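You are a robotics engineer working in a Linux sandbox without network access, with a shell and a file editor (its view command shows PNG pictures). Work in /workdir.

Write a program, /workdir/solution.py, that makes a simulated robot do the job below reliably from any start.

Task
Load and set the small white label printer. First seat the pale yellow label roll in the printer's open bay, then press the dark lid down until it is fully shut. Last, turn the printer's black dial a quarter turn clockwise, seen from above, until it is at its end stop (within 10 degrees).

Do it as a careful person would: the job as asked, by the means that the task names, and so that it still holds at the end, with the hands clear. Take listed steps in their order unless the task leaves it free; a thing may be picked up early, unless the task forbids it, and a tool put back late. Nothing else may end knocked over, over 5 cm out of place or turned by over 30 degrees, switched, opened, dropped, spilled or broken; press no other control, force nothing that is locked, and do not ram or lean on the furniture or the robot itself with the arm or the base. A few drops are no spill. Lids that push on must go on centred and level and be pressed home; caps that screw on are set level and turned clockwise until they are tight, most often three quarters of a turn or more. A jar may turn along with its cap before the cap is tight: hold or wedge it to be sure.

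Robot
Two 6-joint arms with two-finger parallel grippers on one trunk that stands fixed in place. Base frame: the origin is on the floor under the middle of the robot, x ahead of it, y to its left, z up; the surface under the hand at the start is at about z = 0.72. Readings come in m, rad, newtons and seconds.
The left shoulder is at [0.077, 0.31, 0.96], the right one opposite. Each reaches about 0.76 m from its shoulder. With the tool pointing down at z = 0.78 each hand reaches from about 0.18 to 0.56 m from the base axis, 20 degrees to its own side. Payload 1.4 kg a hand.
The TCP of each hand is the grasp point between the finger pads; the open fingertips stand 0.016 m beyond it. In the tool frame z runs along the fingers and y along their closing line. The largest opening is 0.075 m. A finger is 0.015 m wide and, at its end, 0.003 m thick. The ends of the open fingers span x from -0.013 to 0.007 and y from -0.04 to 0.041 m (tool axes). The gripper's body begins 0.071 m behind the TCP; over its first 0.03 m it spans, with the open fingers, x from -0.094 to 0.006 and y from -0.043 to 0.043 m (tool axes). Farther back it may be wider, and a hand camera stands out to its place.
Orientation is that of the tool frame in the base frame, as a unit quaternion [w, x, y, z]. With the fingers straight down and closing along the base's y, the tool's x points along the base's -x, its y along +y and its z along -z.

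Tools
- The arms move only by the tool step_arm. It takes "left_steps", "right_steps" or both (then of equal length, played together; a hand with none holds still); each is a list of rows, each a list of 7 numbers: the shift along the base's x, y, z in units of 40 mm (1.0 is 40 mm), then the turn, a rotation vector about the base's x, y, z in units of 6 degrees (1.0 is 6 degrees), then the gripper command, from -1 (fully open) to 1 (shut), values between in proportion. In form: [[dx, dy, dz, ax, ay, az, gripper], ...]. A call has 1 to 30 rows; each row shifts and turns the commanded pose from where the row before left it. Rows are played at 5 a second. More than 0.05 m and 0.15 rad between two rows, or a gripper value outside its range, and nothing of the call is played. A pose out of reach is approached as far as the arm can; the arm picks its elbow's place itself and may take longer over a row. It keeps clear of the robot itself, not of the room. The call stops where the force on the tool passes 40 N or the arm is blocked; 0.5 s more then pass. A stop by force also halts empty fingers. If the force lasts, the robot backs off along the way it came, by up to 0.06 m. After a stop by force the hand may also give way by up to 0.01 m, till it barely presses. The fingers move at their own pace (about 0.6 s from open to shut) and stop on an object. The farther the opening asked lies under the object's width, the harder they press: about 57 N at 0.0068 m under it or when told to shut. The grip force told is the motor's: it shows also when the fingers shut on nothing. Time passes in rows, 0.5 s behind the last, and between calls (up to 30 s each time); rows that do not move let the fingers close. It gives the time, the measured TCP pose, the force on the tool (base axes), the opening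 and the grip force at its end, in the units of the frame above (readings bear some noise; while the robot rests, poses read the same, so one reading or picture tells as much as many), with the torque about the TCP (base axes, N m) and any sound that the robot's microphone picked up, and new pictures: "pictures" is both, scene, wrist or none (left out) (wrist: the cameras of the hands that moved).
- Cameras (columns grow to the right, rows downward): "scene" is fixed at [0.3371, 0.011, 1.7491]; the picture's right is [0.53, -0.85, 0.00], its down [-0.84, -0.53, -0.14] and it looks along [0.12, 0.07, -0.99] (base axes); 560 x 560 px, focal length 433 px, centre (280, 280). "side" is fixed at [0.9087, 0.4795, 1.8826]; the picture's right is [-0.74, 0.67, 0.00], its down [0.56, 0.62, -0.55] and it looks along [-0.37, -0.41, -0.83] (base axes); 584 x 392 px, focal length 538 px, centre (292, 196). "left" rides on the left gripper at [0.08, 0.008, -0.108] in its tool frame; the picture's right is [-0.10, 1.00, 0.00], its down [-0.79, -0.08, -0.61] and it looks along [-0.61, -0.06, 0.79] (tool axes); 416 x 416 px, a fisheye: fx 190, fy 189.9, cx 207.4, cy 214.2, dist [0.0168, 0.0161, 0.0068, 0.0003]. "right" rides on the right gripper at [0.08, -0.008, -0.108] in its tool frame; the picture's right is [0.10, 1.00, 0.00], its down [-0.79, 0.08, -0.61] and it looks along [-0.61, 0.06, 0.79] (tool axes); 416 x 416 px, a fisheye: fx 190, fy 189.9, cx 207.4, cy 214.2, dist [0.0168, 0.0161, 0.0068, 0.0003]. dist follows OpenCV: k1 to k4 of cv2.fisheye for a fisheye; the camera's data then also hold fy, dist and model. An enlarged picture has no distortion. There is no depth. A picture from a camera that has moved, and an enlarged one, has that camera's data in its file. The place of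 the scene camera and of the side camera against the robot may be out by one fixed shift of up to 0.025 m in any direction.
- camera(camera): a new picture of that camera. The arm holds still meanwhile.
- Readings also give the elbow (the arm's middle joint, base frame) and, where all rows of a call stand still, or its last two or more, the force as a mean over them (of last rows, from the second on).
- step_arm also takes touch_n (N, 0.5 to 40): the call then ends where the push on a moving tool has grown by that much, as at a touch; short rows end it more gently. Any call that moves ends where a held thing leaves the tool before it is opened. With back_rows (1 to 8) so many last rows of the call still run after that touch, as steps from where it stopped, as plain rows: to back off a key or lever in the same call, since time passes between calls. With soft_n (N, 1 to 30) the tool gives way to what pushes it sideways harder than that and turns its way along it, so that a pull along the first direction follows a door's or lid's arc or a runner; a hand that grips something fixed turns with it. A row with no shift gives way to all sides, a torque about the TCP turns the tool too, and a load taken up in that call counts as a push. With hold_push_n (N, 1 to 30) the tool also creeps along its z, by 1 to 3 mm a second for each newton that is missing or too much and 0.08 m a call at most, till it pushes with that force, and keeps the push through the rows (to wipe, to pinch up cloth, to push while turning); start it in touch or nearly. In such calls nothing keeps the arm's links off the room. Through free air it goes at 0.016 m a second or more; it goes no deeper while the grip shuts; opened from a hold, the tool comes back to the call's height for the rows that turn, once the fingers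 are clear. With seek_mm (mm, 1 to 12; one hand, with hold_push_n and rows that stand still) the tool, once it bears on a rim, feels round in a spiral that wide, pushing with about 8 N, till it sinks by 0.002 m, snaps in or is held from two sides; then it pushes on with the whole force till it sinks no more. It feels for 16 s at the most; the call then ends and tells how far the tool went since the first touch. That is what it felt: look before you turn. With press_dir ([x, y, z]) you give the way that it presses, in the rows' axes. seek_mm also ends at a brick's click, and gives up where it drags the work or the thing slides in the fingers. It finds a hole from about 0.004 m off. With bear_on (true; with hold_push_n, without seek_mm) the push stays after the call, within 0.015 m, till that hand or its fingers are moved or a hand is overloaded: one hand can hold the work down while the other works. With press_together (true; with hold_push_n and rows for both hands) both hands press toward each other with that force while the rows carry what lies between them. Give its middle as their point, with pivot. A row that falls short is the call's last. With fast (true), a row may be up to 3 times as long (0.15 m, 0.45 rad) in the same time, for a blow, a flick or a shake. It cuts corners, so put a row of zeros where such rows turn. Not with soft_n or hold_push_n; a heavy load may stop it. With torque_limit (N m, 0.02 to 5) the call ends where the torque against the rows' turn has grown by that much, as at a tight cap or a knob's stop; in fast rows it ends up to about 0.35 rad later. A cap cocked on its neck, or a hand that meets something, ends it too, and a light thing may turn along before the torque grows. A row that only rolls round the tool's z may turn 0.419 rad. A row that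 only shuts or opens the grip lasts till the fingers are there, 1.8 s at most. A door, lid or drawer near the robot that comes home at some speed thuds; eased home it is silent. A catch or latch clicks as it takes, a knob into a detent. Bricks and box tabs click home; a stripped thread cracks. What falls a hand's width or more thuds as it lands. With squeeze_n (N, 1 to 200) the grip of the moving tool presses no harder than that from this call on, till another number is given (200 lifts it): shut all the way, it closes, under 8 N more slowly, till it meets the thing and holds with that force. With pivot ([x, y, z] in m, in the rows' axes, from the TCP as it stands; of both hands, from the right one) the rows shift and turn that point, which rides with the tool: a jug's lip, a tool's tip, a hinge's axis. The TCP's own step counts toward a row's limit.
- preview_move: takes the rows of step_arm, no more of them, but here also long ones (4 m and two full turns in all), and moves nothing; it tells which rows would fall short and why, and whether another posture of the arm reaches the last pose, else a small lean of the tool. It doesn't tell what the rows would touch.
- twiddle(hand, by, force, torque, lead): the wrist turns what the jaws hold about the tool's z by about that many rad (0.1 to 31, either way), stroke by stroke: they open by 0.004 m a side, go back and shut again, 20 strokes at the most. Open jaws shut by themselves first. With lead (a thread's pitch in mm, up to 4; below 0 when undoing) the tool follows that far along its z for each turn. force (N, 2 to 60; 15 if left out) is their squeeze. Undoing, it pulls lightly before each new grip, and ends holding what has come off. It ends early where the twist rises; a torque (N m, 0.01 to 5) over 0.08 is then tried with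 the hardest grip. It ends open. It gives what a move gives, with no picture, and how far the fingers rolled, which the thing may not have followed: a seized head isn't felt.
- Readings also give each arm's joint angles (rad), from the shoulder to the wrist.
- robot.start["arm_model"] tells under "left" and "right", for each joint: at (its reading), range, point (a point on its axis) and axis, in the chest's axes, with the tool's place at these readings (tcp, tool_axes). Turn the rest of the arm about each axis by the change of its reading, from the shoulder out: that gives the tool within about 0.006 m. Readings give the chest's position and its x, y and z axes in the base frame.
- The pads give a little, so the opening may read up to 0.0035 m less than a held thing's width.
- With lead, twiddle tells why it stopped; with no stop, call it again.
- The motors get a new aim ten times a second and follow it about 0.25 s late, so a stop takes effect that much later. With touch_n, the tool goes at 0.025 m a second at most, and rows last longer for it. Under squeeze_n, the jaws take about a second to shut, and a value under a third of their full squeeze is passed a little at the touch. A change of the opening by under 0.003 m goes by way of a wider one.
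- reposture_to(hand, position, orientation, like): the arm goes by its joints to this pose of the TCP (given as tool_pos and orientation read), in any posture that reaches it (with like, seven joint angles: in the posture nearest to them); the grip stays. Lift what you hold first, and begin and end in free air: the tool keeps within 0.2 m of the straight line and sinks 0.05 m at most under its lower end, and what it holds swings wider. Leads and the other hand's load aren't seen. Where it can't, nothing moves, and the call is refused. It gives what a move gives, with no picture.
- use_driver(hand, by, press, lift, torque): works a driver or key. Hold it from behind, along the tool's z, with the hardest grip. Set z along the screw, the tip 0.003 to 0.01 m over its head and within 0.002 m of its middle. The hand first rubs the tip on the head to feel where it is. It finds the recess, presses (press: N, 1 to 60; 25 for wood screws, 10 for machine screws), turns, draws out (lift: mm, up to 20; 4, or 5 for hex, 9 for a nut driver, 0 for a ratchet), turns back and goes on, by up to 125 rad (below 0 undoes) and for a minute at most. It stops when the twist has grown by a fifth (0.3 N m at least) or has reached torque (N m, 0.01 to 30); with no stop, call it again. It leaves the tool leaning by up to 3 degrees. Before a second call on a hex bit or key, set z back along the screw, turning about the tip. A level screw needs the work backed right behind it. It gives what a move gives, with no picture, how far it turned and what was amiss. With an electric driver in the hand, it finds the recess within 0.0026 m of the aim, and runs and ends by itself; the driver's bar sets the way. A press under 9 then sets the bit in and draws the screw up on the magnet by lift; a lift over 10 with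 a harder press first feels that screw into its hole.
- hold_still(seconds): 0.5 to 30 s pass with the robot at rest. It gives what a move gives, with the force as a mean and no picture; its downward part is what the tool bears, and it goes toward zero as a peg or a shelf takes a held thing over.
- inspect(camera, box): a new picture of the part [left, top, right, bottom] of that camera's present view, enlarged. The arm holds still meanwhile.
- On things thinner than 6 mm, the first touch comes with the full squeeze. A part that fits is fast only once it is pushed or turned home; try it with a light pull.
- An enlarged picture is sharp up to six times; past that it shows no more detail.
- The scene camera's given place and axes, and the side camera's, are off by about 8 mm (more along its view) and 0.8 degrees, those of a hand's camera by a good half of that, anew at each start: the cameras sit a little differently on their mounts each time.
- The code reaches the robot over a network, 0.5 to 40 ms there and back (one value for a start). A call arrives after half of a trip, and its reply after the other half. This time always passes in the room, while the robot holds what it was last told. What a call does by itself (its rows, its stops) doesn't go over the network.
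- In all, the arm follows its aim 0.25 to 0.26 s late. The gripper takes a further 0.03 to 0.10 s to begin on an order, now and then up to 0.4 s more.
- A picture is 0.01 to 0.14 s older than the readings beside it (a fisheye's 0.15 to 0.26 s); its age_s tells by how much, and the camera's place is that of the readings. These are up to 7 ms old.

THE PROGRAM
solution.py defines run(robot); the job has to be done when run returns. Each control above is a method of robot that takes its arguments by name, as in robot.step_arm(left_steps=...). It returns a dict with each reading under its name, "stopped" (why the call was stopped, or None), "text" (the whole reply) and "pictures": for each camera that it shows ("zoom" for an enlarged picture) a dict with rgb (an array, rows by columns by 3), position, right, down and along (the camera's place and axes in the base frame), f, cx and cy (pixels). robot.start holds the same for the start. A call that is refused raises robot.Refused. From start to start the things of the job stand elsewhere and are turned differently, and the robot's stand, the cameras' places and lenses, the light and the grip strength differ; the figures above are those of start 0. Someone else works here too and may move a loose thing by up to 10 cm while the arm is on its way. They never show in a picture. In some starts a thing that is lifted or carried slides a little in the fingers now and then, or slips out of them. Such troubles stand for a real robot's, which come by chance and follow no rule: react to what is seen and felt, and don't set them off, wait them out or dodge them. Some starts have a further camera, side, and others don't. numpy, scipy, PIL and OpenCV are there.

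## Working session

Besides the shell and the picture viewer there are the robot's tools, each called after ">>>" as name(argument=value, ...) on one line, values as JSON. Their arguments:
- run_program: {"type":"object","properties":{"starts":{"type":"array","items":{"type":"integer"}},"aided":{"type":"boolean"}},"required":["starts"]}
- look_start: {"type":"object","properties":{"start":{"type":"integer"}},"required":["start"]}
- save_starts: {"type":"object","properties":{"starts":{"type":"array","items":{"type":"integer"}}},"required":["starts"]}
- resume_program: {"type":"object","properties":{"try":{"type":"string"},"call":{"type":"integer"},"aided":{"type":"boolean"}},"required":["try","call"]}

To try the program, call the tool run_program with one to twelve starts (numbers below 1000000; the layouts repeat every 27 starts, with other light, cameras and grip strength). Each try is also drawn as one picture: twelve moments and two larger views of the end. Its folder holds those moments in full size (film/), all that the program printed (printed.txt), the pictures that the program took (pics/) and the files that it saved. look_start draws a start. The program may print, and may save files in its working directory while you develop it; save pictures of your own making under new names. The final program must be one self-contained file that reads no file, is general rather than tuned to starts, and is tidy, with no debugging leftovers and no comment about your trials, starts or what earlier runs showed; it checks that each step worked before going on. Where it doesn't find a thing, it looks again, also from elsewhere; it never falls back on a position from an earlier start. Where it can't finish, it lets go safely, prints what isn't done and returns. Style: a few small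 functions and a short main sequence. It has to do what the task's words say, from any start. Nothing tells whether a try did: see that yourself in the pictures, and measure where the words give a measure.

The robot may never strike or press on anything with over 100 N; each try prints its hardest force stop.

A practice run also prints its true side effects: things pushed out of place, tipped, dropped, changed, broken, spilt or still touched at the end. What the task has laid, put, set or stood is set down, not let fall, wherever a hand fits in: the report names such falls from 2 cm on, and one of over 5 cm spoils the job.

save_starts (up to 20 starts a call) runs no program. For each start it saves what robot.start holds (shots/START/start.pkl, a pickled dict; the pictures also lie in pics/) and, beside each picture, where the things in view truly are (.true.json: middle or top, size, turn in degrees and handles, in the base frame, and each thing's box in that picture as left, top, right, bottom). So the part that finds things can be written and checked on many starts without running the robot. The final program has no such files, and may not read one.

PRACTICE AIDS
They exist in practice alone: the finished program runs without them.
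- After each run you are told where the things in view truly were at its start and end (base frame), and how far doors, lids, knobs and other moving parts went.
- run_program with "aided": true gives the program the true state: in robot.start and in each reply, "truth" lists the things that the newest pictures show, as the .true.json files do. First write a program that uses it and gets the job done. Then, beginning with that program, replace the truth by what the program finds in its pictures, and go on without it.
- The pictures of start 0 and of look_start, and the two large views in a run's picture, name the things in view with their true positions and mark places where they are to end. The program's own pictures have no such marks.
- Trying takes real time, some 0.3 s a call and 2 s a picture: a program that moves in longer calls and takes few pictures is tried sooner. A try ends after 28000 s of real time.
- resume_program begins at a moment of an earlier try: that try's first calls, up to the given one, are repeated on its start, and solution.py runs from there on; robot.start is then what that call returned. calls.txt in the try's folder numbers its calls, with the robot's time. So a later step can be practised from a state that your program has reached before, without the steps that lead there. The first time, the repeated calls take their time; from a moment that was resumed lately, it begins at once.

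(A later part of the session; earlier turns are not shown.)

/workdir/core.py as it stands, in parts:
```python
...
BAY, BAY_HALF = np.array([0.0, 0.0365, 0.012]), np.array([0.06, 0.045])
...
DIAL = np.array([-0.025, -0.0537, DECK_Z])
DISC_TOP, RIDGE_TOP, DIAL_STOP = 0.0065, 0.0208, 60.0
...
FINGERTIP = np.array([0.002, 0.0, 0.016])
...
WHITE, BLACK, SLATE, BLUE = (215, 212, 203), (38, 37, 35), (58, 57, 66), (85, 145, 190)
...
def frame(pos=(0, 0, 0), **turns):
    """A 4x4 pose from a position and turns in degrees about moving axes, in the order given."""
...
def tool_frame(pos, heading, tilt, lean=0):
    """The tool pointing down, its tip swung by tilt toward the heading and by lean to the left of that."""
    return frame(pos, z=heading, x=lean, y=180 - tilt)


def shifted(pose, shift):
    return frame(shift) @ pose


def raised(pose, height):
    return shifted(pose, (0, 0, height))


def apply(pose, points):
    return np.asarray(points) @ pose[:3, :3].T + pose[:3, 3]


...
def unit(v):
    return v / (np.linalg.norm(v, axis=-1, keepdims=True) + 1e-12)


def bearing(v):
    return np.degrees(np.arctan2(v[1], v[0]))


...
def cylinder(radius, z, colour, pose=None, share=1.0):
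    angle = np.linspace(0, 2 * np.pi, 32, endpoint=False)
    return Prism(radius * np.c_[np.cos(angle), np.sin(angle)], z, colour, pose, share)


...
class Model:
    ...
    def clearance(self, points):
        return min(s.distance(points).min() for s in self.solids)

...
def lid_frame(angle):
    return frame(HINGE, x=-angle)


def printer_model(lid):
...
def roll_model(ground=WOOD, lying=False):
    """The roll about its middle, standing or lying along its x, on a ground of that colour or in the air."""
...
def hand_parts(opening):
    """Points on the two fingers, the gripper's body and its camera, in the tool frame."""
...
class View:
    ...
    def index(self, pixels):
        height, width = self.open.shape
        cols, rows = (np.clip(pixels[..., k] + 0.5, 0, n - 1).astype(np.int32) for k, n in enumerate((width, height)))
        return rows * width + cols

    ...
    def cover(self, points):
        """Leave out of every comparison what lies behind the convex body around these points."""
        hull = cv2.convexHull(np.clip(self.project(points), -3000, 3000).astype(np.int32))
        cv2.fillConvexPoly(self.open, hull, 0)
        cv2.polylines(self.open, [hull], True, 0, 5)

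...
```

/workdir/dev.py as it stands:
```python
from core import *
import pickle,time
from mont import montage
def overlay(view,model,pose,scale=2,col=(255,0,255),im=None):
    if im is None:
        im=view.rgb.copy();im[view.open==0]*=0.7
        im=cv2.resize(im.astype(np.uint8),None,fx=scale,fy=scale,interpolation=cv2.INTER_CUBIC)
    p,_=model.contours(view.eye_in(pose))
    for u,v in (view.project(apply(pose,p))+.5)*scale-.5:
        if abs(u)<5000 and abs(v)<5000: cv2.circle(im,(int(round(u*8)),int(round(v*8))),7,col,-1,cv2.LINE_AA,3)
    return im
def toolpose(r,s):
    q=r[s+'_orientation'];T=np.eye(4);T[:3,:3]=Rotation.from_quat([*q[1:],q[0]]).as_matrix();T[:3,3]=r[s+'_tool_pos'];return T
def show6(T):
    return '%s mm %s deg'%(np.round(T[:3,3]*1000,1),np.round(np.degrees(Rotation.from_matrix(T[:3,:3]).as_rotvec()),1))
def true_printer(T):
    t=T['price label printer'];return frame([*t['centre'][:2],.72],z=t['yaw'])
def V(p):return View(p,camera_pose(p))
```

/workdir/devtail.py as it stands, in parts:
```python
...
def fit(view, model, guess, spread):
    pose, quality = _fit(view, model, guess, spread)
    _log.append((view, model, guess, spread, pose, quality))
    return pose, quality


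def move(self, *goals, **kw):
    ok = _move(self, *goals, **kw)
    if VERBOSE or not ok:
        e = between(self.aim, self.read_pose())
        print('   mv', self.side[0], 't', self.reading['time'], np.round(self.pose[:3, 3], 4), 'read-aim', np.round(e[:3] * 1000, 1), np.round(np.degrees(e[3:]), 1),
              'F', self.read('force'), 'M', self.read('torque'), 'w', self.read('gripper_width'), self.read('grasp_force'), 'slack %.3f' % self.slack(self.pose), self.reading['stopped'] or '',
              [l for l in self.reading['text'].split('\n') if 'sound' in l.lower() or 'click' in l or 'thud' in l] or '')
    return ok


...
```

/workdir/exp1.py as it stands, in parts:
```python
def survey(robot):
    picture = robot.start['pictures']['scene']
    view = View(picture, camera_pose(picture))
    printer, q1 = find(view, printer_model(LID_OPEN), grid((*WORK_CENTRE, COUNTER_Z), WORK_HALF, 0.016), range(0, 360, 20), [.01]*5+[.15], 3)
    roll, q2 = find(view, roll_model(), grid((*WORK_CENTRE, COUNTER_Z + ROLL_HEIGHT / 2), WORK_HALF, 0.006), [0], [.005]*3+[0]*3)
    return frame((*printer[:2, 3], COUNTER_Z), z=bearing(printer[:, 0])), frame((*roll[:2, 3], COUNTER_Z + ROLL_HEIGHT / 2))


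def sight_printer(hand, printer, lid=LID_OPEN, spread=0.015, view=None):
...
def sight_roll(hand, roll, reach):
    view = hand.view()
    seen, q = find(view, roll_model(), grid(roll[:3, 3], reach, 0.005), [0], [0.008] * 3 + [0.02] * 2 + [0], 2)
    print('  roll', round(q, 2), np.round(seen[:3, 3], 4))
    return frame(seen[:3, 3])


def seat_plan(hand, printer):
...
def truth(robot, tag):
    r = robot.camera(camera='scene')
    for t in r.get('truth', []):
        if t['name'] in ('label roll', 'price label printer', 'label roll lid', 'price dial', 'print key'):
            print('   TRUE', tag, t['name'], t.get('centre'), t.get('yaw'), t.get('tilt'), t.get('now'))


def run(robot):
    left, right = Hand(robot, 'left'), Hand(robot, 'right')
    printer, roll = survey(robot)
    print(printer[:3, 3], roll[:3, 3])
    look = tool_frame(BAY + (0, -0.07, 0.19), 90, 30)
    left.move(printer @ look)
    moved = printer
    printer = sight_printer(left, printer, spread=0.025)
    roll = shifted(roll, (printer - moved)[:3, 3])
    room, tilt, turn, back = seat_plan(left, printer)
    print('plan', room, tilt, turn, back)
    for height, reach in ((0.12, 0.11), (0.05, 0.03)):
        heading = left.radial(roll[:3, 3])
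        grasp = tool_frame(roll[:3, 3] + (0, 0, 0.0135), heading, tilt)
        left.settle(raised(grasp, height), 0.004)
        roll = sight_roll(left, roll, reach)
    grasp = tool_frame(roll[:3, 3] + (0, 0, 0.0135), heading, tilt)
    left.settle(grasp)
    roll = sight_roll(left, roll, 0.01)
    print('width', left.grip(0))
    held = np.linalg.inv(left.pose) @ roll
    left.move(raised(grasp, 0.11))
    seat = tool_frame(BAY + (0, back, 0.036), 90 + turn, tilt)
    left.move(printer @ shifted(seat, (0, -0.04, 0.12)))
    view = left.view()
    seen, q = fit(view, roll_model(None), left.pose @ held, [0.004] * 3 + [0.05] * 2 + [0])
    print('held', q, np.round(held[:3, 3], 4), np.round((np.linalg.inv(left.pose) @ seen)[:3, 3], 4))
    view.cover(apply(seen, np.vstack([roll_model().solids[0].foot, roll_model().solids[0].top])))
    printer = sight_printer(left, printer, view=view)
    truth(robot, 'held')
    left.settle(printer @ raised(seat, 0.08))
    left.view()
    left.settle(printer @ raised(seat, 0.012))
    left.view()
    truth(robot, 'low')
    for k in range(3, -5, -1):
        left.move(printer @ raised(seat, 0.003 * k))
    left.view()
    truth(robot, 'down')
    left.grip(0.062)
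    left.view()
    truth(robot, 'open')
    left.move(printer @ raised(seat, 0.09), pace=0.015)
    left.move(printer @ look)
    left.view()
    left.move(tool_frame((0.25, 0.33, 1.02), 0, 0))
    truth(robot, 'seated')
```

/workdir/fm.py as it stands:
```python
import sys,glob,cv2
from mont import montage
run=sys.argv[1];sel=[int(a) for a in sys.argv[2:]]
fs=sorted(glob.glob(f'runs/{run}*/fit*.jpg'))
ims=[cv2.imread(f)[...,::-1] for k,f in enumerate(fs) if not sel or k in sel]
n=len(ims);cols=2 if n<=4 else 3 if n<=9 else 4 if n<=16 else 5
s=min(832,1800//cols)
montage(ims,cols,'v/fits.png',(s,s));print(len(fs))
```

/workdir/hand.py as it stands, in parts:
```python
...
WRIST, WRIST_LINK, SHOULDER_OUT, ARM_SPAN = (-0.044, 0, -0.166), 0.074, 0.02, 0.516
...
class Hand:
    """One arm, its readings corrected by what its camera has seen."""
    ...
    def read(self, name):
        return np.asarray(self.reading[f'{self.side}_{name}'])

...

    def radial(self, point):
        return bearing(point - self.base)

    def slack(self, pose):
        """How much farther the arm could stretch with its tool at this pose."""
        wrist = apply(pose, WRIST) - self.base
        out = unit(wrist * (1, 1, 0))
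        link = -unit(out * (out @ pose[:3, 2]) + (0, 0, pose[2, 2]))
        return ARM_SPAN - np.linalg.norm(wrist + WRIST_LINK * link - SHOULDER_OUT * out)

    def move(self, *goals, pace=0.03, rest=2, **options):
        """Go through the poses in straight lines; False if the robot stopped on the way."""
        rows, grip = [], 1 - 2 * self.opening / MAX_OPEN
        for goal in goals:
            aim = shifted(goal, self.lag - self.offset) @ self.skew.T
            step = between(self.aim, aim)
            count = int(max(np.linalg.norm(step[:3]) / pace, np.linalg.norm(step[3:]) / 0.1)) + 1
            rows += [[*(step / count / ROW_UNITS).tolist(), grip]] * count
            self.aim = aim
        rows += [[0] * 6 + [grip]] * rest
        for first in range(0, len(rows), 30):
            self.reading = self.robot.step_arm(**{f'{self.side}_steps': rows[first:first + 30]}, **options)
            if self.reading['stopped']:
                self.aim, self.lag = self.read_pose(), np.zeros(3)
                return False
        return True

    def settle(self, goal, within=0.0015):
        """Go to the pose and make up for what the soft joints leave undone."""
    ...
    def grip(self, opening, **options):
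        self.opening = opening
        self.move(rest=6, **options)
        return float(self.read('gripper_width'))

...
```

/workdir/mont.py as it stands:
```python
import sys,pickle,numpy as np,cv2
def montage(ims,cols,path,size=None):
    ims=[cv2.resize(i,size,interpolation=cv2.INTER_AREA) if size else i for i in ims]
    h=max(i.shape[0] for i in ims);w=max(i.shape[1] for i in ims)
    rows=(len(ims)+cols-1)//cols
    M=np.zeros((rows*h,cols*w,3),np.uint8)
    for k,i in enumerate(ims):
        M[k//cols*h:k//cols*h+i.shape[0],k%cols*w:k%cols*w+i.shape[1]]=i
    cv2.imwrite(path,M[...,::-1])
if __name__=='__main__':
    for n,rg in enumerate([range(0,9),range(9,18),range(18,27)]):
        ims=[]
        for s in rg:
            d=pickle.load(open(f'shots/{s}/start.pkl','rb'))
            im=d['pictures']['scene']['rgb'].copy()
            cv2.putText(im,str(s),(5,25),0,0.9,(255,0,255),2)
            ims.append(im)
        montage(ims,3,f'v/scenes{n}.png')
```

```bash
cd /workdir && python - <<'E'
s=open('hand.py').read()
s=s.replace("""            if self.reading['stopped']:
""","""            if self.reading['stopped'] or 'out of reach' in self.reading['text']:
""")
s=s.replace("""        wrist = apply(pose, WRIST) - self.base
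""","""        pose = self.to_readings(pose)
        wrist = apply(pose, WRIST) - self.base
""")
s=s.replace("""    def radial(self, point):""","""    def to_readings(self, pose):
        return shifted(pose, -self.offset) @ self.skew.T

    def radial(self, point):""")
s=s.replace("aim = shifted(goal, self.lag - self.offset) @ self.skew.T","aim = shifted(self.to_readings(goal), self.lag)")
s=s.replace("""    def move(self,""","""    def within_reach(self, point, heading, tilt, spare=0.025):
        \"\"\"The tool at the point, tilted as much more as the arm needs to get there.\"\"\"
        poses = [tool_frame(point, heading, more) for more in np.arange(tilt, 75)]
        return next((pose for pose in poses if self.slack(pose) > spare), poses[-1])

    def move(self,""")
open('hand.py','w').write(s)
s=open('exp1.py').read()
s=s[:s.index('def run')]+'''def run(robot):
    left, right = Hand(robot, 'left'), Hand(robot, 'right')
    printer, roll = survey(robot)
    print(printer[:3, 3], roll[:3, 3])
    look = left.within_reach(apply(printer, BAY + (0, -0.1, 0.16)), bearing(printer[:, 1]), 30, 0.04)
    left.move(look)
    moved = printer
    printer = sight_printer(left, printer, spread=0.025)
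    roll = shifted(roll, (printer - moved)[:3, 3])
    room, tilt, turn, back = seat_plan(left, printer)
    print('plan', room, tilt, turn, back)
    for height, reach in ((0.12, 0.11), (0.05, 0.03)):
        heading = left.radial(roll[:3, 3])
        left.settle(left.within_reach(roll[:3, 3] + (0, 0, 0.0135 + height), heading, tilt), 0.005)
        roll = sight_roll(left, roll, reach)
    grasp = tool_frame(roll[:3, 3] + (0, 0, 0.0135), heading, tilt)
    left.settle(grasp)
    roll = sight_roll(left, roll, 0.01)
    print('width', left.grip(0))
    held = np.linalg.inv(left.pose) @ roll
    left.move(raised(grasp, 0.11))
    seat = tool_frame(BAY + (0, back, 0.036), 90 + turn, tilt)
    left.move(printer @ shifted(seat, (0, -0.05, 0.11)))
    view = left.view()
    seen, q = fit(view, roll_model(None), left.pose @ held, [0.004] * 3 + [0.05] * 2 + [0])
    print('held', q, np.round(held[:3, 3], 4), np.round((np.linalg.inv(left.pose) @ seen)[:3, 3], 4))
    view.cover(apply(seen, np.vstack([roll_model().solids[0].foot, roll_model().solids[0].top])))
    printer = sight_printer(left, printer, view=view)
    truth(robot, 'held')
    left.settle(printer @ raised(seat, 0.08))
    left.view()
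    left.settle(printer @ raised(seat, 0.012))
    left.view()
    truth(robot, 'low')
    for k in range(3, -4, -1):
        left.move(printer @ raised(seat, 0.003 * k))
    left.view()
    truth(robot, 'down')
    left.grip(0.062)
    left.view()
    truth(robot, 'open')
    left.move(printer @ raised(seat, 0.08), pace=0.015)
    left.move(look)
    left.view()
    left.move(tool_frame((0.25, 0.33, 1.02), 0, 0))
    truth(robot, 'seated')
    # lid
    heading = bearing(printer[:, 1]) + 75
    right.opening = 0
    right.move(right.within_reach(apply(printer, (0.1, 0.03, 0.2)), heading, 25, 0.04))
    printer = sight_printer(right, printer)
    def on_lid(angle, off=0.0):
        return apply(printer @ lid_frame(angle), (0.04, -0.08, 0.0025 + off))
    def at(point):
        pose = right.within_reach(point + (0, 0, 0.014), heading, 25)
        return shifted(pose, point - apply(pose, FINGERTIP))
    right.move(at(on_lid(105, 0.03) + (0, 0, 0.06)))
    printer = sight_printer(right, printer)
    right.settle(at(on_lid(105, 0.03)), 0.003)
    right.view()
    for angle in (105, 90, 75, 60, 45, 30, 15, 5, 0, -4, -8):
        right.move(at(on_lid(angle, 0.002)))
        print(angle, [(t['now']) for t in robot.camera(camera='scene')['truth'] if 'lid' in t['name'] and 'now' in t], [(t['now']) for t in robot.camera(camera='right')['truth'] if 'lid' in t['name'] and 'now' in t])
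    right.move(at(on_lid(0, 0.06)))
    truth(robot, 'shut')
    right.move(tool_frame((0.25, -0.33, 1.02), 0, 0))
    truth(robot, 'shut')
'''
open('exp1.py','w').write(s)
s=open('devtail.py').read()
s=s.replace("""[l for l in self.reading['text'].split('\\n') if 'sound' in l.lower() or 'click' in l or 'thud' in l] or '')""","""[l for l in self.reading['text'].split('\\n') if not l.startswith(('left_', 'right_', 'chest', 'time', 'left joints', 'right joints', 'stopped', 'truth'))] or '')""")
open('devtail.py','w').write(s)
E
cat core.py hand.py exp1.py devtail.py > solution.py && python -c "import solution"
```

```text
(no output)
```

>>> run_program(starts=[0], aided=true)

```text
start 0: the program ran to its end; ended at 88 s after 89 calls; force stops 0; side effects: none; picture: runs/008_start0/film.png
truly, at the start (base frame, m): label roll middle [0.571, 0.151, 0.742], turned 135.0 degrees; label roll bay top [0.571, -0.076, 0.732], turned -135.0 degrees; label roll lid middle [0.616, -0.121, 0.855], turned to 105.0 degrees (shut 0.0, open 105.0); price dial middle [0.525, 0.005, 0.777], turned to -30.0 degrees (shut -60.0, open 60.0); parcel middle [0.453, -0.269, 0.755], turned -138.0 degrees; print key middle [0.479, -0.037, 0.777], slid to -0.0 (shut 0.0, open 0.002); marker pen middle [0.323, -0.358, 0.729], turned -60.0 degrees; price label printer middle [0.546, -0.05, 0.759], turned -135.0 degrees; pen pot middle [0.405, -0.444, 0.769], turned -135.0 degrees; price label printer plug middle [0.629, -0.191, 0.741], turned -135.0 degrees; empty tape core middle [0.545, -0.403, 0.73], turned -135.0 degrees
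truly, at the end (base frame, m): label roll middle [0.576, -0.08, 0.754], turned 107.0 degrees; label roll bay top [0.57, -0.074, 0.732], turned -135.0 degrees; label roll lid middle [0.567, -0.071, 0.801], turned to -0.0 degrees (shut 0.0, open 105.0); price dial middle [0.523, 0.007, 0.777], turned to -30.0 degrees (shut -60.0, open 60.0); marker pen middle [0.323, -0.358, 0.729], turned -60.0 degrees; pen pot middle [0.405, -0.444, 0.769], turned -135.0 degrees; parcel middle [0.453, -0.269, 0.755], turned -138.0 degrees; empty tape core middle [0.545, -0.403, 0.73], turned -135.0 degrees; embossing lever middle [0.557, -0.542, 0.797], turned to -30.0 degrees (shut -30.0, open 0.0); till zero key middle [0.32, -0.716, 0.823], slid to -0.0 (shut 0.0, open 0.002); print key middle [0.477, -0.036, 0.777], slid to -0.0 (shut 0.0, open 0.002)
truly, parts that move: label roll lid turns from 0 (shut) to 105 (open) degrees: 105 at the start, -0 to 105 on the way, -0 at the end; price dial turns from -60 (shut) to 60 (open) degrees: -30 at the start, -30 to -30 on the way, -30 at the end; print key slides from 0 (shut) to 2 (open) mm: -0 at the start, -0 to -0 on the way, -0 at the end; sealer arm turns from -18 (shut) to 0 (open) degrees: -18 at the start, -18 to -18 on the way, -18 at the end; embossing lever turns from -30 (shut) to 0 (open) degrees: -30 at the start, -30 to -30 on the way, -30 at the end; till zero key slides from 0 (shut) to 2 (open) mm: -0 at the start, -0 to -0 on the way, -0 at the end
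 t 72.2 [ 0.574  -0.1438  0.8854] read-aim [-0.6 -0.2 -8.4] [-0.2  0.9  0.3] F [-0.8 -0.5 -1.2] M [ 0.05 -0.04  0.05] w 0.0 42.8 slack 0.033  
90 [81.8] [81.8]
   mv r t 73.4 [ 0.5612 -0.1288  0.8867] read-aim [ 1.  -0.2 -5.6] [-0.   0.5  0.1] F [2.2 0.3 0. ] M [ 0.04 -0.06  0.04] w 0.0 42.8 slack 0.038  
75 [72.1] [72.1]
   mv r t 74.6 [ 0.5467 -0.1155  0.8779] read-aim [ 0.5 -0.9 -7.5] [-0.   1.   0.3] F [6.9 2.5 0. ] M [0.02 0.04 0.03] w 0.0 42.2 slack 0.048  ['heard: thud']
60 [-0.0] [-0.0]
   mv r t 75.7 [ 0.5331 -0.1039  0.8667] read-aim [-0.9 -1.5 -6.9] [0.1 1.  0.3] F [7.3 1.6 1.1] M [-0.01  0.04  0.06] w 0.0 43.1 slack 0.060  
45 [-0.0] [-0.0]
   mv r t 76.8 [ 0.5251 -0.0939  0.8519] read-aim [ 0.7 -1.2 -5.8] [-0.   0.9  0.3] F [5.  2.1 0. ] M [0.   0.04 0.03] w 0.0 42.1 slack 0.069  
30 [-0.0] [-0.0]
   mv r t 78.0 [ 0.5188 -0.0874  0.8371] read-aim [ 0.8 -1.1 -1.8] [0.2 0.6 0.3] F [3.  0.3 0.1] M [0.02 0.07 0.06] w 0.0 42.1 slack 0.077  
15 [-0.0] [-0.0]
   mv r t 79.2 [ 0.5183 -0.0851  0.8296] read-aim [ 2.5 -1.1  4.3] [ 0.5 -0.2  0.2] F [0.9 0.  0.7] M [-0.01  0.07  0.02] w 0.0 42.5 slack 0.082  
5 [-0.0] [-0.0]
   mv r t 80.3 [ 0.5187 -0.0845  0.8257] read-aim [ 3.4 -1.   7.4] [ 0.6 -0.6  0.2] F [0.5 0.  1.2] M [-0.02  0.02  0.07] w 0.0 41.9 slack 0.084  
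0 [-0.0] [-0.0]
   mv r t 81.5 [ 0.5182 -0.0847  0.821 ] read-aim [ 3.  -1.3  8.2] [ 0.6 -0.5  0.2] F [-0.2 -0.5  3.2] M [0.04 0.05 0.07] w 0.0 42.7 slack 0.086  
-4 [-0.0] [-0.0]
   mv r t 82.6 [ 0.5181 -0.0845  0.8207] read-aim [ 2.7 -0.9 13.5] [ 0.4 -0.6  0.1] F [ 0.8 -0.5  4.1] M [-0.05  0.09  0.05] w 0.0 42.5 slack 0.086  
-8 [-0.0] [-0.0]
   mv r t 84.2 [ 0.5131 -0.0846  0.8674] read-aim [-2.2 -1.1 -8.9] [-0.1  0.7  0.2] F [ 0.5 -0.2 -1. ] M [ 0.04 -0.04  0.03] w 0.0 41.9 slack 0.072  
   TRUE shut label roll [0.576, -0.08, 0.754] 107.0 0 None
   TRUE shut label roll lid [0.567, -0.071, 0.801] None None -0.0
   TRUE shut price dial [0.523, 0.007, 0.777] None None -30.0
   TRUE shut print key [0.477, -0.036, 0.777] None None -0.0
   TRUE shut price label printer [0.544, -0.048, 0.759] -135.0 0 None
   mv r t 87.7 [ 0.252  -0.3271  1.0139] read-aim [ 3.   2.6 -2.6] [ 0.4 -0.2 -0.2] F [3.1 0.7 0.7] M [ 0.03 -0.03 -0.05] w 0.0 41.6 slack 0.153  
   TRUE shut label roll [0.576, -0.08, 0.754] 107.0 0 None
   TRUE shut label roll lid [0.567, -0.071, 0.801] None None -0.0
   TRUE shut price dial [0.523, 0.007, 0.777] None None -30.0
   TRUE shut print key [0.477, -0.036, 0.777] None None -0.0
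```

```bash
cd /workdir && cut -c1-260 runs/008_start0/printed.txt | grep -v "TRUE.*\(dial\|key\)"; python fm.py 008_start0 4 5 6 7 8 9 10 11 12
```

```text
[ 0.55622656 -0.05989185  0.72      ] [0.58671527 0.14443509 0.7425    ]
   mv l t 13.6 [ 0.5104 -0.0118  0.8955] read-aim [-1.   3.1  3.5] [0.  0.1 0.4] F [-4.   3.1  0.2] M [-0.01  0.03  0.03] w 0.0749 0.1 slack 0.043  
  printer 0.68 [ 0.5471 -0.0489  0.72  ] dz 0.0084 skew [ 0.3 -2.6  3.7]
plan 0.005396089413731472 41 0 0.006
   mv l t 17.7 [0.5748 0.1546 0.8699] read-aim [-2.8 -0.8 -6.1] [ 0.4  1.1 -0.4] F [ 3.5 -2.1  0. ] M [ 0.    0.04 -0.02] w 0.0749 0.1 slack 0.094  
   mv l t 18.8 [0.5756 0.1548 0.8715] read-aim [-4.2 -1.2 -9.5] [ 0.4  1.2 -0.3] F [-1.5 -0.7 -2. ] M [-0.02 -0.05 -0.02] w 0.0749 0.0 slack 0.092  
  roll 0.66 [0.5752 0.1542 0.7412]
   mv l t 21.3 [0.5798 0.1533 0.8176] read-aim [ 2.3 -1.5  7.9] [-0.1 -0.6 -0.3] F [ 0.7 -1.2  1.1] M [0.01 0.04 0.04] w 0.0749 0.1 slack 0.108  
   mv l t 22.4 [0.5761 0.1542 0.8079] read-aim [ 2.3 -1.3  8.5] [-0.1 -0.7 -0.2] F [ 0.7 -0.5  1.5] M [0.05 0.07 0.  ] w 0.0749 0.0 slack 0.113  
  roll 0.67 [0.5749 0.153  0.7408]
   mv l t 24.7 [0.5761 0.1527 0.7557] read-aim [ 2.7 -1.7  6.8] [-0.1 -0.4 -0.3] F [-0.2  0.7  1.1] M [ 0.05  0.06 -0.02] w 0.0749 0.0 slack 0.115  
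  roll 0.49 [0.5747 0.1508 0.7407]
   mv l t 27.1 [0.5761 0.1527 0.7556] read-aim [ 2.7 -1.7  6.7] [-0.3 -0.3  0. ] F [-3.4  2.   2.7] M [ 0.01 -0.04  0.  ] w 0.0511 57.0 slack 0.115  
width 0.0511
   mv l t 28.9 [0.5678 0.156  0.8441] read-aim [ -5.6   1.6 -14.8] [ 0.4  2.  -0. ] F [ 0.  -0.2 -3.7] M [-0.01 -0.08 -0.01] w 0.0511 56.8 slack 0.104  
   mv l t 31.2 [ 0.5404 -0.039   0.8736] read-aim [0.  3.3 0.9] [0.4 0.5 0.5] F [-3.3  1.7 -0.4] M [-0.01 -0.02  0.04] w 0.0511 57.6 slack 0.042  
held 0.38956057015663936 [ 0.0104 -0.0022  0.0106] [ 0.0102 -0.0003  0.0108]
  printer 0.7 [ 0.5484 -0.0495  0.72  ] dz 0.0081 skew [ 0.1 -2.4  3.9]
   TRUE held label roll [0.537, -0.039, 0.858] 107.0 1 None
   TRUE held label roll lid [0.616, -0.121, 0.855] None None 105.0
   TRUE held price label printer [0.546, -0.05, 0.759] -135.0 0 None
   mv l t 34.0 [ 0.5682 -0.0706  0.8148] read-aim [ -8.7   7.7 -27.8] [ 2.4  3.3 -0.1] F [ 6.  -3.6 -3.3] M [ 0.06  0.11 -0.02] w 0.0511 57.1 slack 0.000  
   mv l t 34.7 [ 0.574  -0.0743  0.8274] read-aim [0. 0. 0.] [0. 0. 0.] F [ 1.7 -0.9 -3.3] M [ 0.03  0.   -0.06] w 0.0511 56.8 slack -0.001  ['left hand out of reach, approached as far as the arm can: row 1 (row 1: the arm is stretched; short by 0.019 m and 0.
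   mv l t 35.4 [ 0.5769 -0.077   0.8435] read-aim [0. 0. 0.] [0. 0. 0.] F [-0.4  1.2 -2.4] M [-0.02 -0.09 -0.04] w 0.0511 56.8 slack -0.000  ['left hand out of reach, approached as far as the arm can: row 1 (row 1: the arm is stretched; short by 0.011 m and 0.
   mv l t 36.1 [ 0.5826 -0.083   0.8747] read-aim [0. 0. 0.] [0. 0. 0.] F [-2.8  2.3  2.2] M [-0.08 -0.07 -0.05] w 0.0511 57.5 slack -0.000  ['left hand out of reach, approached as far as the arm can: row 1 (row 1: the arm is stretched; short by 0.006 m and 0.
   mv l t 37.4 [ 0.5648 -0.0713  0.7982] read-aim [-10.1   5.6 -34.8] [2.4 3.5 0.2] F [10.2 -7.2 -1.8] M [0.04 0.06 0.  ] w 0.0511 56.7 slack 0.004  
   mv l t 39.0 [ 0.5766 -0.0799  0.77  ] read-aim [ 1.7 -3.   5. ] [-0.1  0.1  0.1] F [-6.1  4.5  4.3] M [ 0.12  0.17 -0.02] w 0.0511 57.3 slack 0.008  
   mv l t 40.1 [ 0.5774 -0.0795  0.77  ] read-aim [ 1.1 -2.8 -3. ] [-0.   0.2  0.3] F [-5.2  2.4  1.6] M [0.03 0.   0.02] w 0.0511 56.9 slack 0.007  
   mv l t 41.2 [ 0.5758 -0.0782  0.7702] read-aim [ -1.3  -1.4 -10.7] [0.3 0.7 0.2] F [1.7 0.4 0.7] M [0.01 0.01 0.08] w 0.0511 56.8 slack 0.007  
   mv l t 42.3 [ 0.5734 -0.076   0.7713] read-aim [ -5.7   1.9 -17.5] [1.3 1.9 0.3] F [0.2 0.6 0.1] M [0.   0.04 0.04] w 0.0511 57.2 slack 0.004  
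   mv l t 43.6 [ 0.5733 -0.074   0.7635] read-aim [ -9.7   6.8 -31.5] [2.1 3.2 0.5] F [ 1.6 -1.5 -1.5] M [0.04 0.02 0.08] w 0.0511 56.7 slack -0.000  
   TRUE low label roll [0.571, -0.078, 0.755] 106.0 2 None
   TRUE low label roll lid [0.616, -0.121, 0.855] None None 105.0
   TRUE low price label printer [0.546, -0.05, 0.759] -135.0 0 None
   mv l t 44.8 [ 0.5783 -0.0792  0.7713] read-aim [ -4.7   1.6 -20.7] [1.  1.5 0.3] F [ 2.8 -2.3 -1.9] M [ 0.01 -0.01  0.03] w 0.0511 56.8 slack 0.000  
   mv l t 45.9 [ 0.5785 -0.0789  0.7709] read-aim [ -4.5   1.9 -18.1] [1.  1.6 0.4] F [ 1.6 -1.6  0.9] M [0.02 0.06 0.05] w 0.0511 56.4 slack -0.000  
   mv l t 47.0 [ 0.5784 -0.079   0.7708] read-aim [ -4.6   1.8 -15.2] [0.9 1.5 0.4] F [-2.6  1.9 -0.1] M [-0.03 -0.04  0.05] w 0.0511 56.3 slack 0.000  
   mv l t 48.2 [ 0.5789 -0.0799  0.7706] read-aim [ -4.1   0.9 -12.4] [0.8 1.4 0.3] F [-3.2  1.8  0.3] M [-0.04 -0.06  0.  ] w 0.0511 56.5 slack -0.000  
   mv l t 49.3 [ 0.5797 -0.081   0.7703] read-aim [-3.3 -0.2 -9.7] [0.7 1.1 0.4] F [-3.2  2.4  1.2] M [-0.04 -0.1  -0.04] w 0.0511 56.5 slack 0.000  
   mv l t 50.4 [ 0.5811 -0.0821  0.77  ] read-aim [-1.9 -1.3 -7. ] [0.5 0.8 0.2] F [-3.5  3.8  1.8] M [-0.08 -0.12 -0.02] w 0.0511 56.7 slack -0.000  
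   mv l t 51.5 [ 0.5814 -0.082   0.77  ] read-aim [-1.6 -1.2 -4. ] [0.4 0.8 0.3] F [ 0.  -0.8  2.9] M [0.01 0.05 0.04] w 0.0511 57.3 slack -0.000  
   TRUE down label roll [0.578, -0.083, 0.755] 106.0 0 None
   TRUE down label roll lid [0.616, -0.121, 0.855] None None 105.0
   TRUE down price label printer [0.546, -0.05, 0.759] -135.0 0 None
   mv l t 53.5 [ 0.5815 -0.082   0.7694] read-aim [-1.5 -1.2 -4.6] [0.4 0.8 0.3] F [-3.9  2.2  2. ] M [-0.03 -0.09 -0.01] w 0.0622 0.0 slack -0.001  
   TRUE open label roll [0.578, -0.083, 0.754] 106.0 0 None
   TRUE open label roll lid [0.616, -0.121, 0.855] None None 105.0
   TRUE open price label printer [0.546, -0.05, 0.759] -135.0 0 None
   mv l t 54.7 [ 0.5828 -0.0831  0.8065] read-aim [0. 0. 0.] [0. 0. 0.] F [-1.7  0.8  2.4] M [-0.07 -0.11  0.  ] w 0.0622 0.1 slack -0.001  ['left hand out of reach, approached as far as the arm can: row 3 (row 3: the arm is stretched; short by 0.008 m and 0.0
   mv l t 56.6 [ 0.5059 -0.0141  0.8723] read-aim [ -5.5   0.8 -19.7] [ 1.2  2.1 -0.4] F [ 2.7 -2.6 -1. ] M [-0.08 -0.04  0.01] w 0.0622 0.1 slack 0.035  
   mv l t 60.7 [0.2453 0.3336 1.005 ] read-aim [ -4.7   3.6 -15. ] [-0.9  2.5  0.4] F [ 1.2 -0.4 -1.7] M [-0.06 -0.04  0.06] w 0.0622 0.1 slack 0.158  
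   TRUE seated label roll [0.576, -0.08, 0.754] 107.0 0 None
   TRUE seated label roll lid [0.614, -0.118, 0.855] None None 104.9
   TRUE seated price label printer [0.544, -0.048, 0.759] -135.0 0 None
   mv r t 63.3 [ 0.4965 -0.1415  0.9205] read-aim [-2.1 -0.2  0.5] [ 0.1  0.1 -0.5] F [-6.8 -2.6 -1.5] M [ 0.02  0.   -0.07] w 0.0 42.4 slack 0.085  
  printer 0.67 [ 0.5476 -0.052   0.72  ] dz 0.0066 skew [ 2.7  0.2 -0.8]
   mv r t 66.4 [ 0.609  -0.1824  0.9486] read-aim [-1.1  0.5  3.9] [ 0.1 -0.1 -0.4] F [-7.7 -0.1 -1.9] M [ 0.    0.02 -0.06] w 0.0 42.4 slack 0.036  
  printer 0.6 [ 0.544  -0.0482  0.72  ] dz 0.0026 skew [ 1.6  0.6 -0.9]
   mv r t 68.8 [ 0.6093 -0.1787  0.8899] read-aim [ 1.2 -0.4  4.3] [ 0.3 -0.3 -0. ] F [-4.9 -1.1  0.3] M [ 0.03 -0.01  0.02] w 0.0 41.8 slack 0.031  
   mv r t 69.9 [ 0.6087 -0.1781  0.8862] read-aim [ 1.6 -0.1  4.1] [ 0.3 -0.2 -0. ] F [-5.1 -0.9 -0.9] M [ 0.02 -0.04  0.02] w 0.0 42.4 slack 0.033  
   mv r t 71.1 [ 0.5898 -0.1594  0.8812] read-aim [ 1.1 -1.  -8.5] [0.1 0.4 0.4] F [8.  1.2 0. ] M [ 0.01 -0.02  0.08] w 0.0 42.5 slack 0.034  
105 [92.5] [92.5]
   mv r t 72.2 [ 0.574  -0.1438  0.8854] read-aim [-0.6 -0.2 -8.4] [-0.2  0.9  0.3] F [-0.8 -0.5 -1.2] M [ 0.05 -0.04  0.05] w 0.0 42.8 slack 0.033  
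90 [81.8] [81.8]
   mv r t 73.4 [ 0.5612 -0.1288  0.8867] read-aim [ 1.  -0.2 -5.6] [-0.   0.5  0.1] F [2.2 0.3 0. ] M [ 0.04 -0.06  0.04] w 0.0 42.8 slack 0.038  
75 [72.1] [72.1]
   mv r t 74.6 [ 0.5467 -0.1155  0.8779] read-aim [ 0.5 -0.9 -7.5] [-0.   1.   0.3] F [6.9 2.5 0. ] M [0.02 0.04 0.03] w 0.0 42.2 slack 0.048  ['heard: thud']
60 [-0.0] [-0.0]
   mv r t 75.7 [ 0.5331 -0.1039  0.8667] read-aim [-0.9 -1.5 -6.9] [0.1 1.  0.3] F [7.3 1.6 1.1] M [-0.01  0.04  0.06] w 0.0 43.1 slack 0.060  
45 [-0.0] [-0.0]
   mv r t 76.8 [ 0.5251 -0.0939  0.8519] read-aim [ 0.7 -1.2 -5.8] [-0.   0.9  0.3] F [5.  2.1 0. ] M [0.   0.04 0.03] w 0.0 42.1 slack 0.069  
30 [-0.0] [-0.0]
   mv r t 78.0 [ 0.5188 -0.0874  0.8371] read-aim [ 0.8 -1.1 -1.8] [0.2 0.6 0.3] F [3.  0.3 0.1] M [0.02 0.07 0.06] w 0.0 42.1 slack 0.077  
15 [-0.0] [-0.0]
   mv r t 79.2 [ 0.5183 -0.0851  0.8296] read-aim [ 2.5 -1.1  4.3] [ 0.5 -0.2  0.2] F [0.9 0.  0.7] M [-0.01  0.07  0.02] w 0.0 42.5 slack 0.082  
5 [-0.0] [-0.0]
   mv r t 80.3 [ 0.5187 -0.0845  0.8257] read-aim [ 3.4 -1.   7.4] [ 0.6 -0.6  0.2] F [0.5 0.  1.2] M [-0.02  0.02  0.07] w 0.0 41.9 slack 0.084  
0 [-0.0] [-0.0]
   mv r t 81.5 [ 0.5182 -0.0847  0.821 ] read-aim [ 3.  -1.3  8.2] [ 0.6 -0.5  0.2] F [-0.2 -0.5  3.2] M [0.04 0.05 0.07] w 0.0 42.7 slack 0.086  
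-4 [-0.0] [-0.0]
   mv r t 82.6 [ 0.5181 -0.0845  0.8207] read-aim [ 2.7 -0.9 13.5] [ 0.4 -0.6  0.1] F [ 0.8 -0.5  4.1] M [-0.05  0.09  0.05] w 0.0 42.5 slack 0.086  
-8 [-0.0] [-0.0]
   mv r t 84.2 [ 0.5131 -0.0846  0.8674] read-aim [-2.2 -1.1 -8.9] [-0.1  0.7  0.2] F [ 0.5 -0.2 -1. ] M [ 0.04 -0.04  0.03] w 0.0 41.9 slack 0.072  
   TRUE shut label roll [0.576, -0.08, 0.754] 107.0 0 None
   TRUE shut label roll lid [0.567, -0.071, 0.801] None None -0.0
   TRUE shut price label printer [0.544, -0.048, 0.759] -135.0 0 None
   mv r t 87.7 [ 0.252  -0.3271  1.0139] read-aim [ 3.   2.6 -2.6] [ 0.4 -0.2 -0.2] F [3.1 0.7 0.7] M [ 0.03 -0.03 -0.05] w 0.0 41.6 slack 0.153  
   TRUE shut label roll [0.576, -0.08, 0.754] 107.0 0 None
   TRUE shut label roll lid [0.567, -0.071, 0.801] None None -0.0
12
```

View /workdir/v/fits.png

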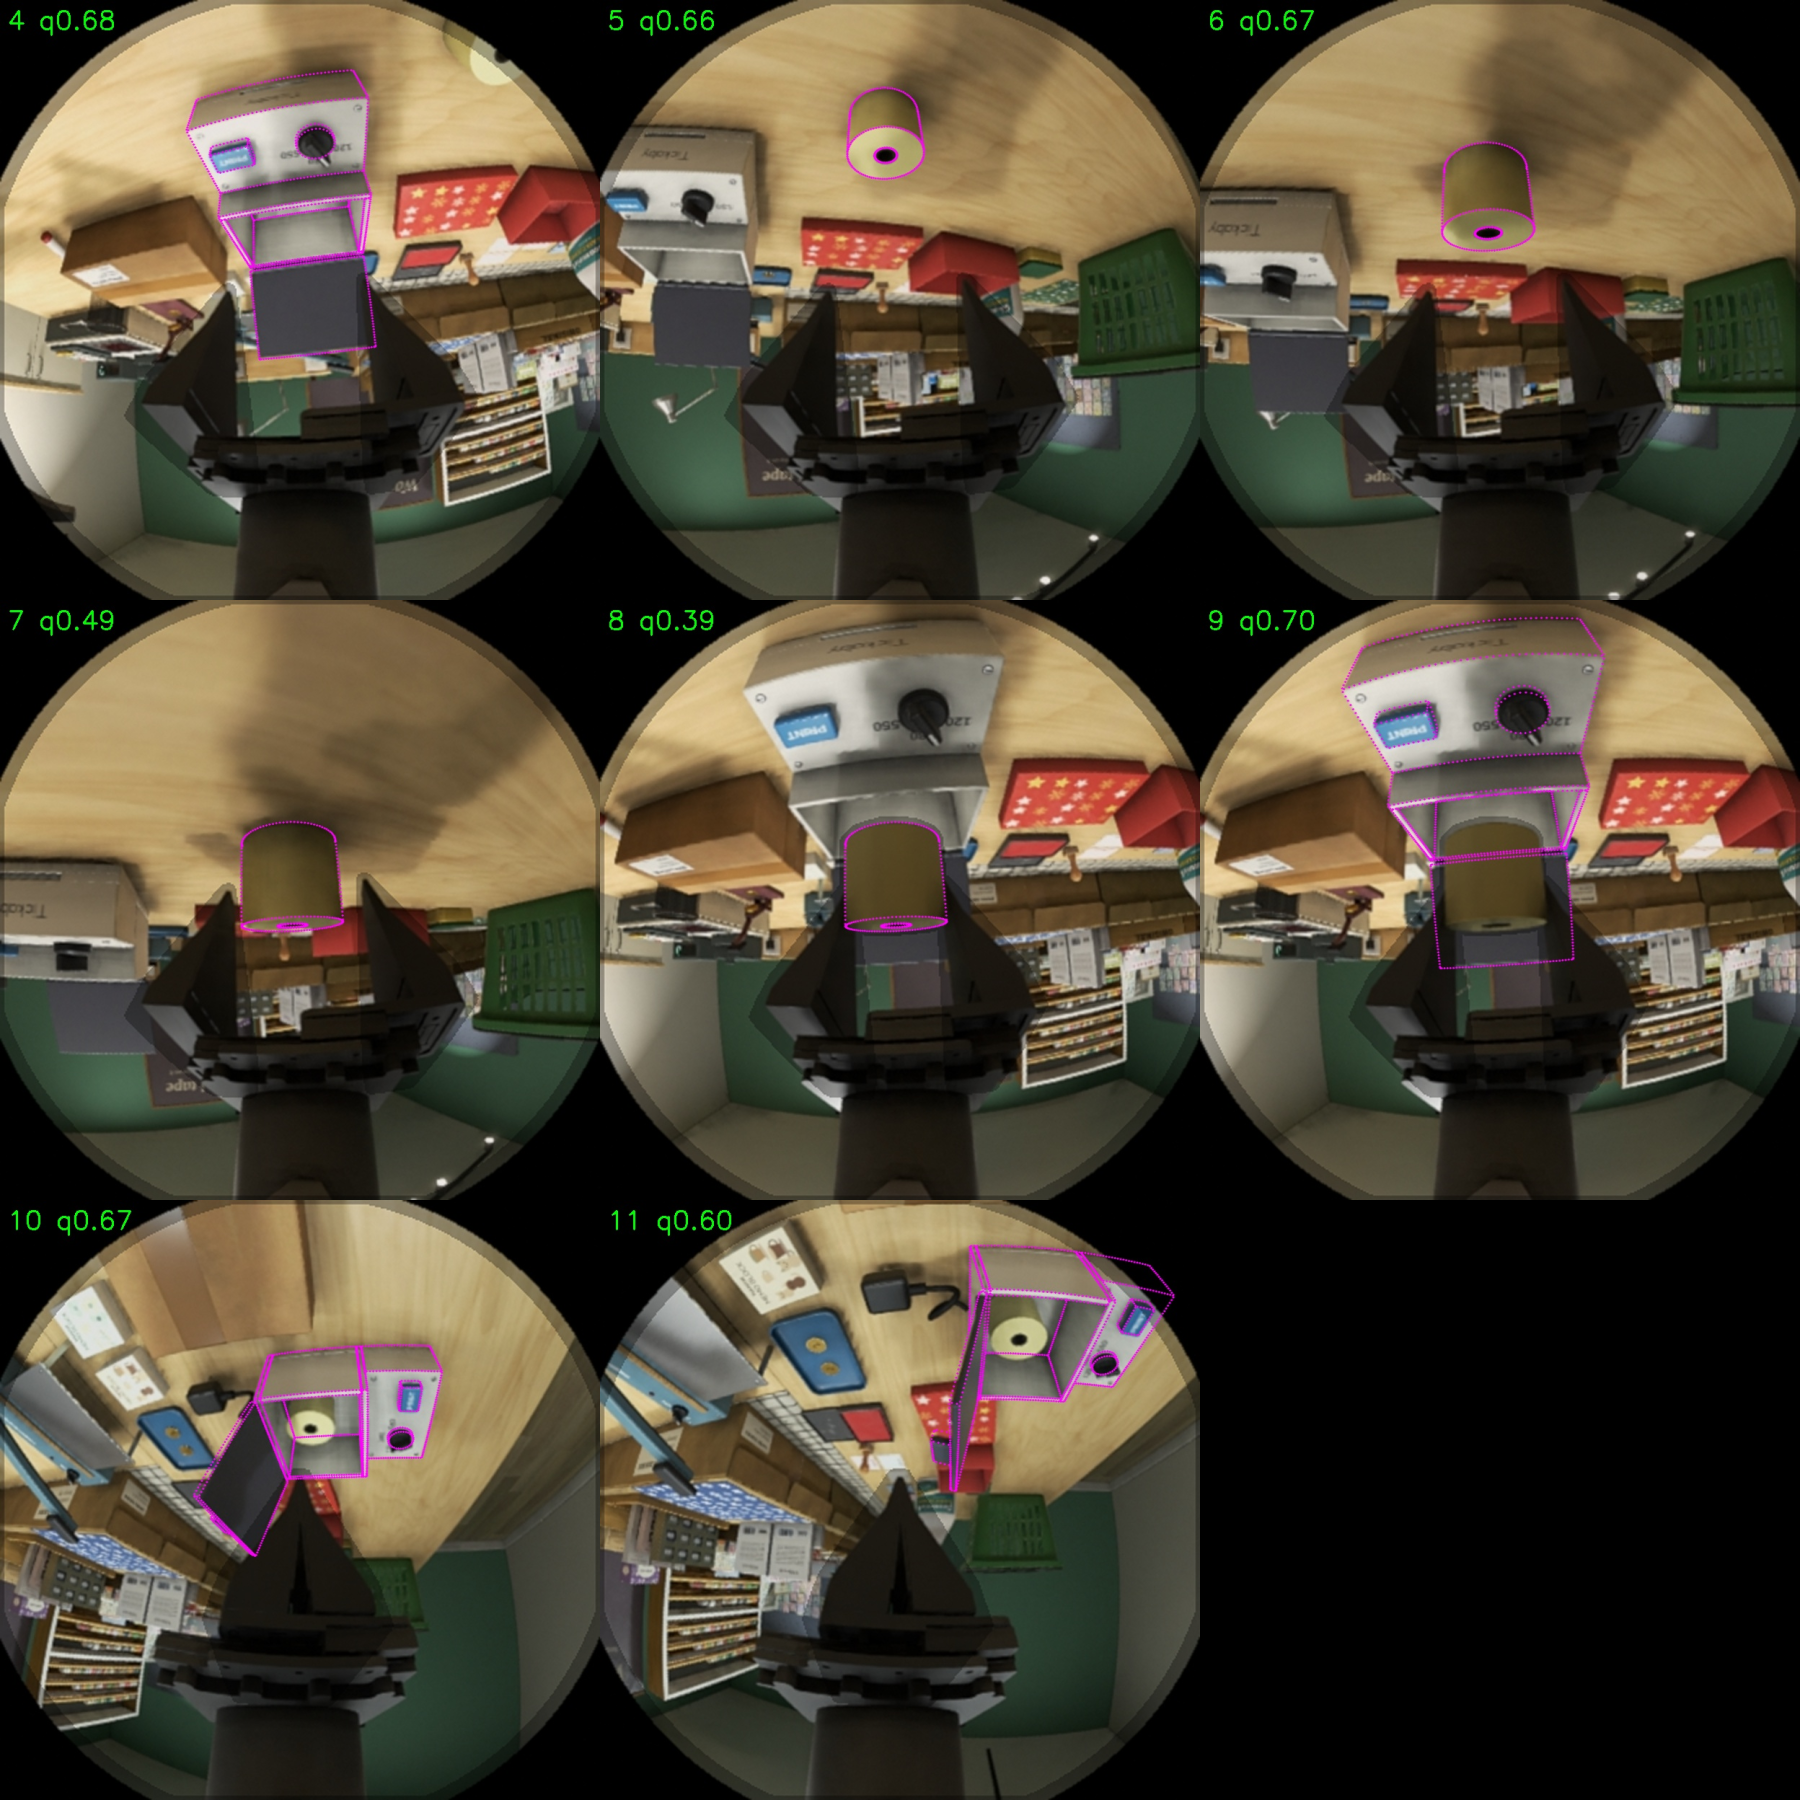

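```bash
cd /workdir && export OMP_NUM_THREADS=1 OPENBLAS_NUM_THREADS=1 && cat > t8.py <<'E'
from dev import *
def slack(base,pose):
    wrist=apply(pose,(-0.044,0,-0.166))-base;out=unit(wrist*(1,1,0))
    link=-unit(out*(out@pose[:3,2])+(0,0,pose[2,2]))
    return 0.516-np.linalg.norm(wrist+0.074*link-0.02*out)
B={'left':np.array([.06,.3,.96]),'right':np.array([.06,-.3,.96])}
M=printer_model(105);M.solids.append(cylinder(.0136,(0,RIDGE_TOP),BLACK,frame(DIAL)))
parts=hand_parts(.060);pts=np.vstack(parts)
for bite in(.019,.015,.012):
  T=[]
  for tilt,turn,dx,dy in itertools.product(range(20,60,2),range(-10,36,5),(0,.006,.012),(0,.004,.008,.011)):
    L=tool_frame(BAY+(dx,dy,.045-bite+.007/np.sin(np.radians(tilt))),90+turn,tilt)
    T.append((tilt,turn,dx,dy,L,min(M.clearance(np.vstack([apply(raised(L,h),pts) for h in(0,.04)])),.019-dy)))
  print('bite',bite)
  for c in [(.546,-.05),(.581,-.015),(.546,-.121),(.581,-.086),(.51,-.086),(.51,-.015),(.475,-.05),(.546,.02)]:
    P=frame((*c,.72),z=-135);out=[]
    for s in B:
        b=max((min(t[5],slack(B[s],P@t[4])/2),slack(B[s],P@t[4]),t[5],*t[:4]) for t in T)
        out.append('%s slack %.0f clr %.1f tilt %d turn %d dx %.0f dy %.0f'%(s,b[1]*1e3,b[2]*1e3,b[3],b[4],b[5]*1e3,b[6]*1e3))
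    print('  ',c,' | '.join(out),flush=True)
E
python t8.py
```

```text
bite 0.019
   (0.546, -0.05) left slack 20 clr 6.9 tilt 40 turn 0 dx 0 dy 0 | right slack 15 clr 7.1 tilt 34 turn 5 dx 0 dy 0
   (0.581, -0.015) left slack 16 clr 6.3 tilt 42 turn 0 dx 0 dy 0 | right slack 7 clr 0.3 tilt 38 turn 25 dx 0 dy 4
   (0.546, -0.121) left slack 7 clr 3.0 tilt 52 turn 0 dx 0 dy 11 | right slack 39 clr 10.0 tilt 32 turn 0 dx 0 dy 0
   (0.581, -0.086) left slack 4 clr 1.4 tilt 52 turn 0 dx 0 dy 8 | right slack 12 clr 5.5 tilt 34 turn 10 dx 0 dy 0
   (0.51, -0.086) left slack 19 clr 7.7 tilt 38 turn 0 dx 0 dy 0 | right slack 54 clr 10.0 tilt 32 turn 0 dx 0 dy 0
   (0.51, -0.015) left slack 38 clr 10.0 tilt 32 turn 0 dx 0 dy 0 | right slack 16 clr 8.2 tilt 36 turn 0 dx 0 dy 0
   (0.475, -0.05) left slack 45 clr 10.0 tilt 32 turn 0 dx 0 dy 0 | right slack 62 clr 10.0 tilt 32 turn 0 dx 0 dy 0
   (0.546, 0.02) left slack 25 clr 10.0 tilt 32 turn 0 dx 0 dy 0 | right slack 7 clr 1.7 tilt 38 turn 20 dx 0 dy 4
bite 0.015
   (0.546, -0.05) left slack 20 clr 8.5 tilt 40 turn 0 dx 0 dy 0 | right slack 18 clr 8.1 tilt 36 turn 5 dx 0 dy 0
   (0.581, -0.015) left slack 16 clr 7.9 tilt 42 turn 0 dx 0 dy 0 | right slack 4 clr 2.1 tilt 40 turn 20 dx 0 dy 4
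   (0.546, -0.121) left slack 10 clr 4.5 tilt 52 turn 0 dx 0 dy 8 | right slack 39 clr 11.9 tilt 32 turn 0 dx 0 dy 0
   (0.581, -0.086) left slack 7 clr 4.0 tilt 54 turn 0 dx 0 dy 11 | right slack 16 clr 6.5 tilt 36 turn 10 dx 0 dy 0
   (0.51, -0.086) left slack 19 clr 9.4 tilt 38 turn 0 dx 0 dy 0 | right slack 53 clr 11.9 tilt 32 turn 0 dx 0 dy 0
   (0.51, -0.015) left slack 38 clr 11.9 tilt 32 turn 0 dx 0 dy 0 | right slack 23 clr 9.1 tilt 34 turn 5 dx 0 dy 0
   (0.475, -0.05) left slack 44 clr 11.9 tilt 32 turn 0 dx 0 dy 0 | right slack 61 clr 11.9 tilt 32 turn 0 dx 0 dy 0
   (0.546, 0.02) left slack 25 clr 11.9 tilt 32 turn 0 dx 0 dy 0 | right slack 6 clr 3.3 tilt 38 turn 20 dx 0 dy 4
bite 0.012
   (0.546, -0.05) left slack 19 clr 10.2 tilt 40 turn 0 dx 0 dy 0 | right slack 23 clr 9.0 tilt 34 turn 10 dx 0 dy 0
   (0.581, -0.015) left slack 23 clr 8.4 tilt 44 turn 0 dx 0 dy 0 | right slack 9 clr 2.9 tilt 42 turn 20 dx 0 dy 4
   (0.546, -0.121) left slack 10 clr 5.5 tilt 52 turn 0 dx 0 dy 8 | right slack 39 clr 13.3 tilt 32 turn 0 dx 0 dy 0
   (0.581, -0.086) left slack 10 clr 4.6 tilt 54 turn 0 dx 0 dy 8 | right slack 15 clr 8.3 tilt 36 turn 10 dx 0 dy 0
   (0.51, -0.086) left slack 26 clr 10.2 tilt 40 turn 0 dx 0 dy 0 | right slack 53 clr 13.3 tilt 32 turn 0 dx 0 dy 0
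   (0.51, -0.015) left slack 37 clr 13.3 tilt 32 turn 0 dx 0 dy 0 | right slack 23 clr 10.7 tilt 34 turn 5 dx 0 dy 0
   (0.475, -0.05) left slack 44 clr 13.3 tilt 32 turn 0 dx 0 dy 0 | right slack 61 clr 13.3 tilt 32 turn 0 dx 0 dy 0
   (0.546, 0.02) left slack 33 clr 12.5 tilt 34 turn 0 dx 0 dy 0 | right slack 10 clr 4.4 tilt 40 turn 20 dx 0 dy 4
```

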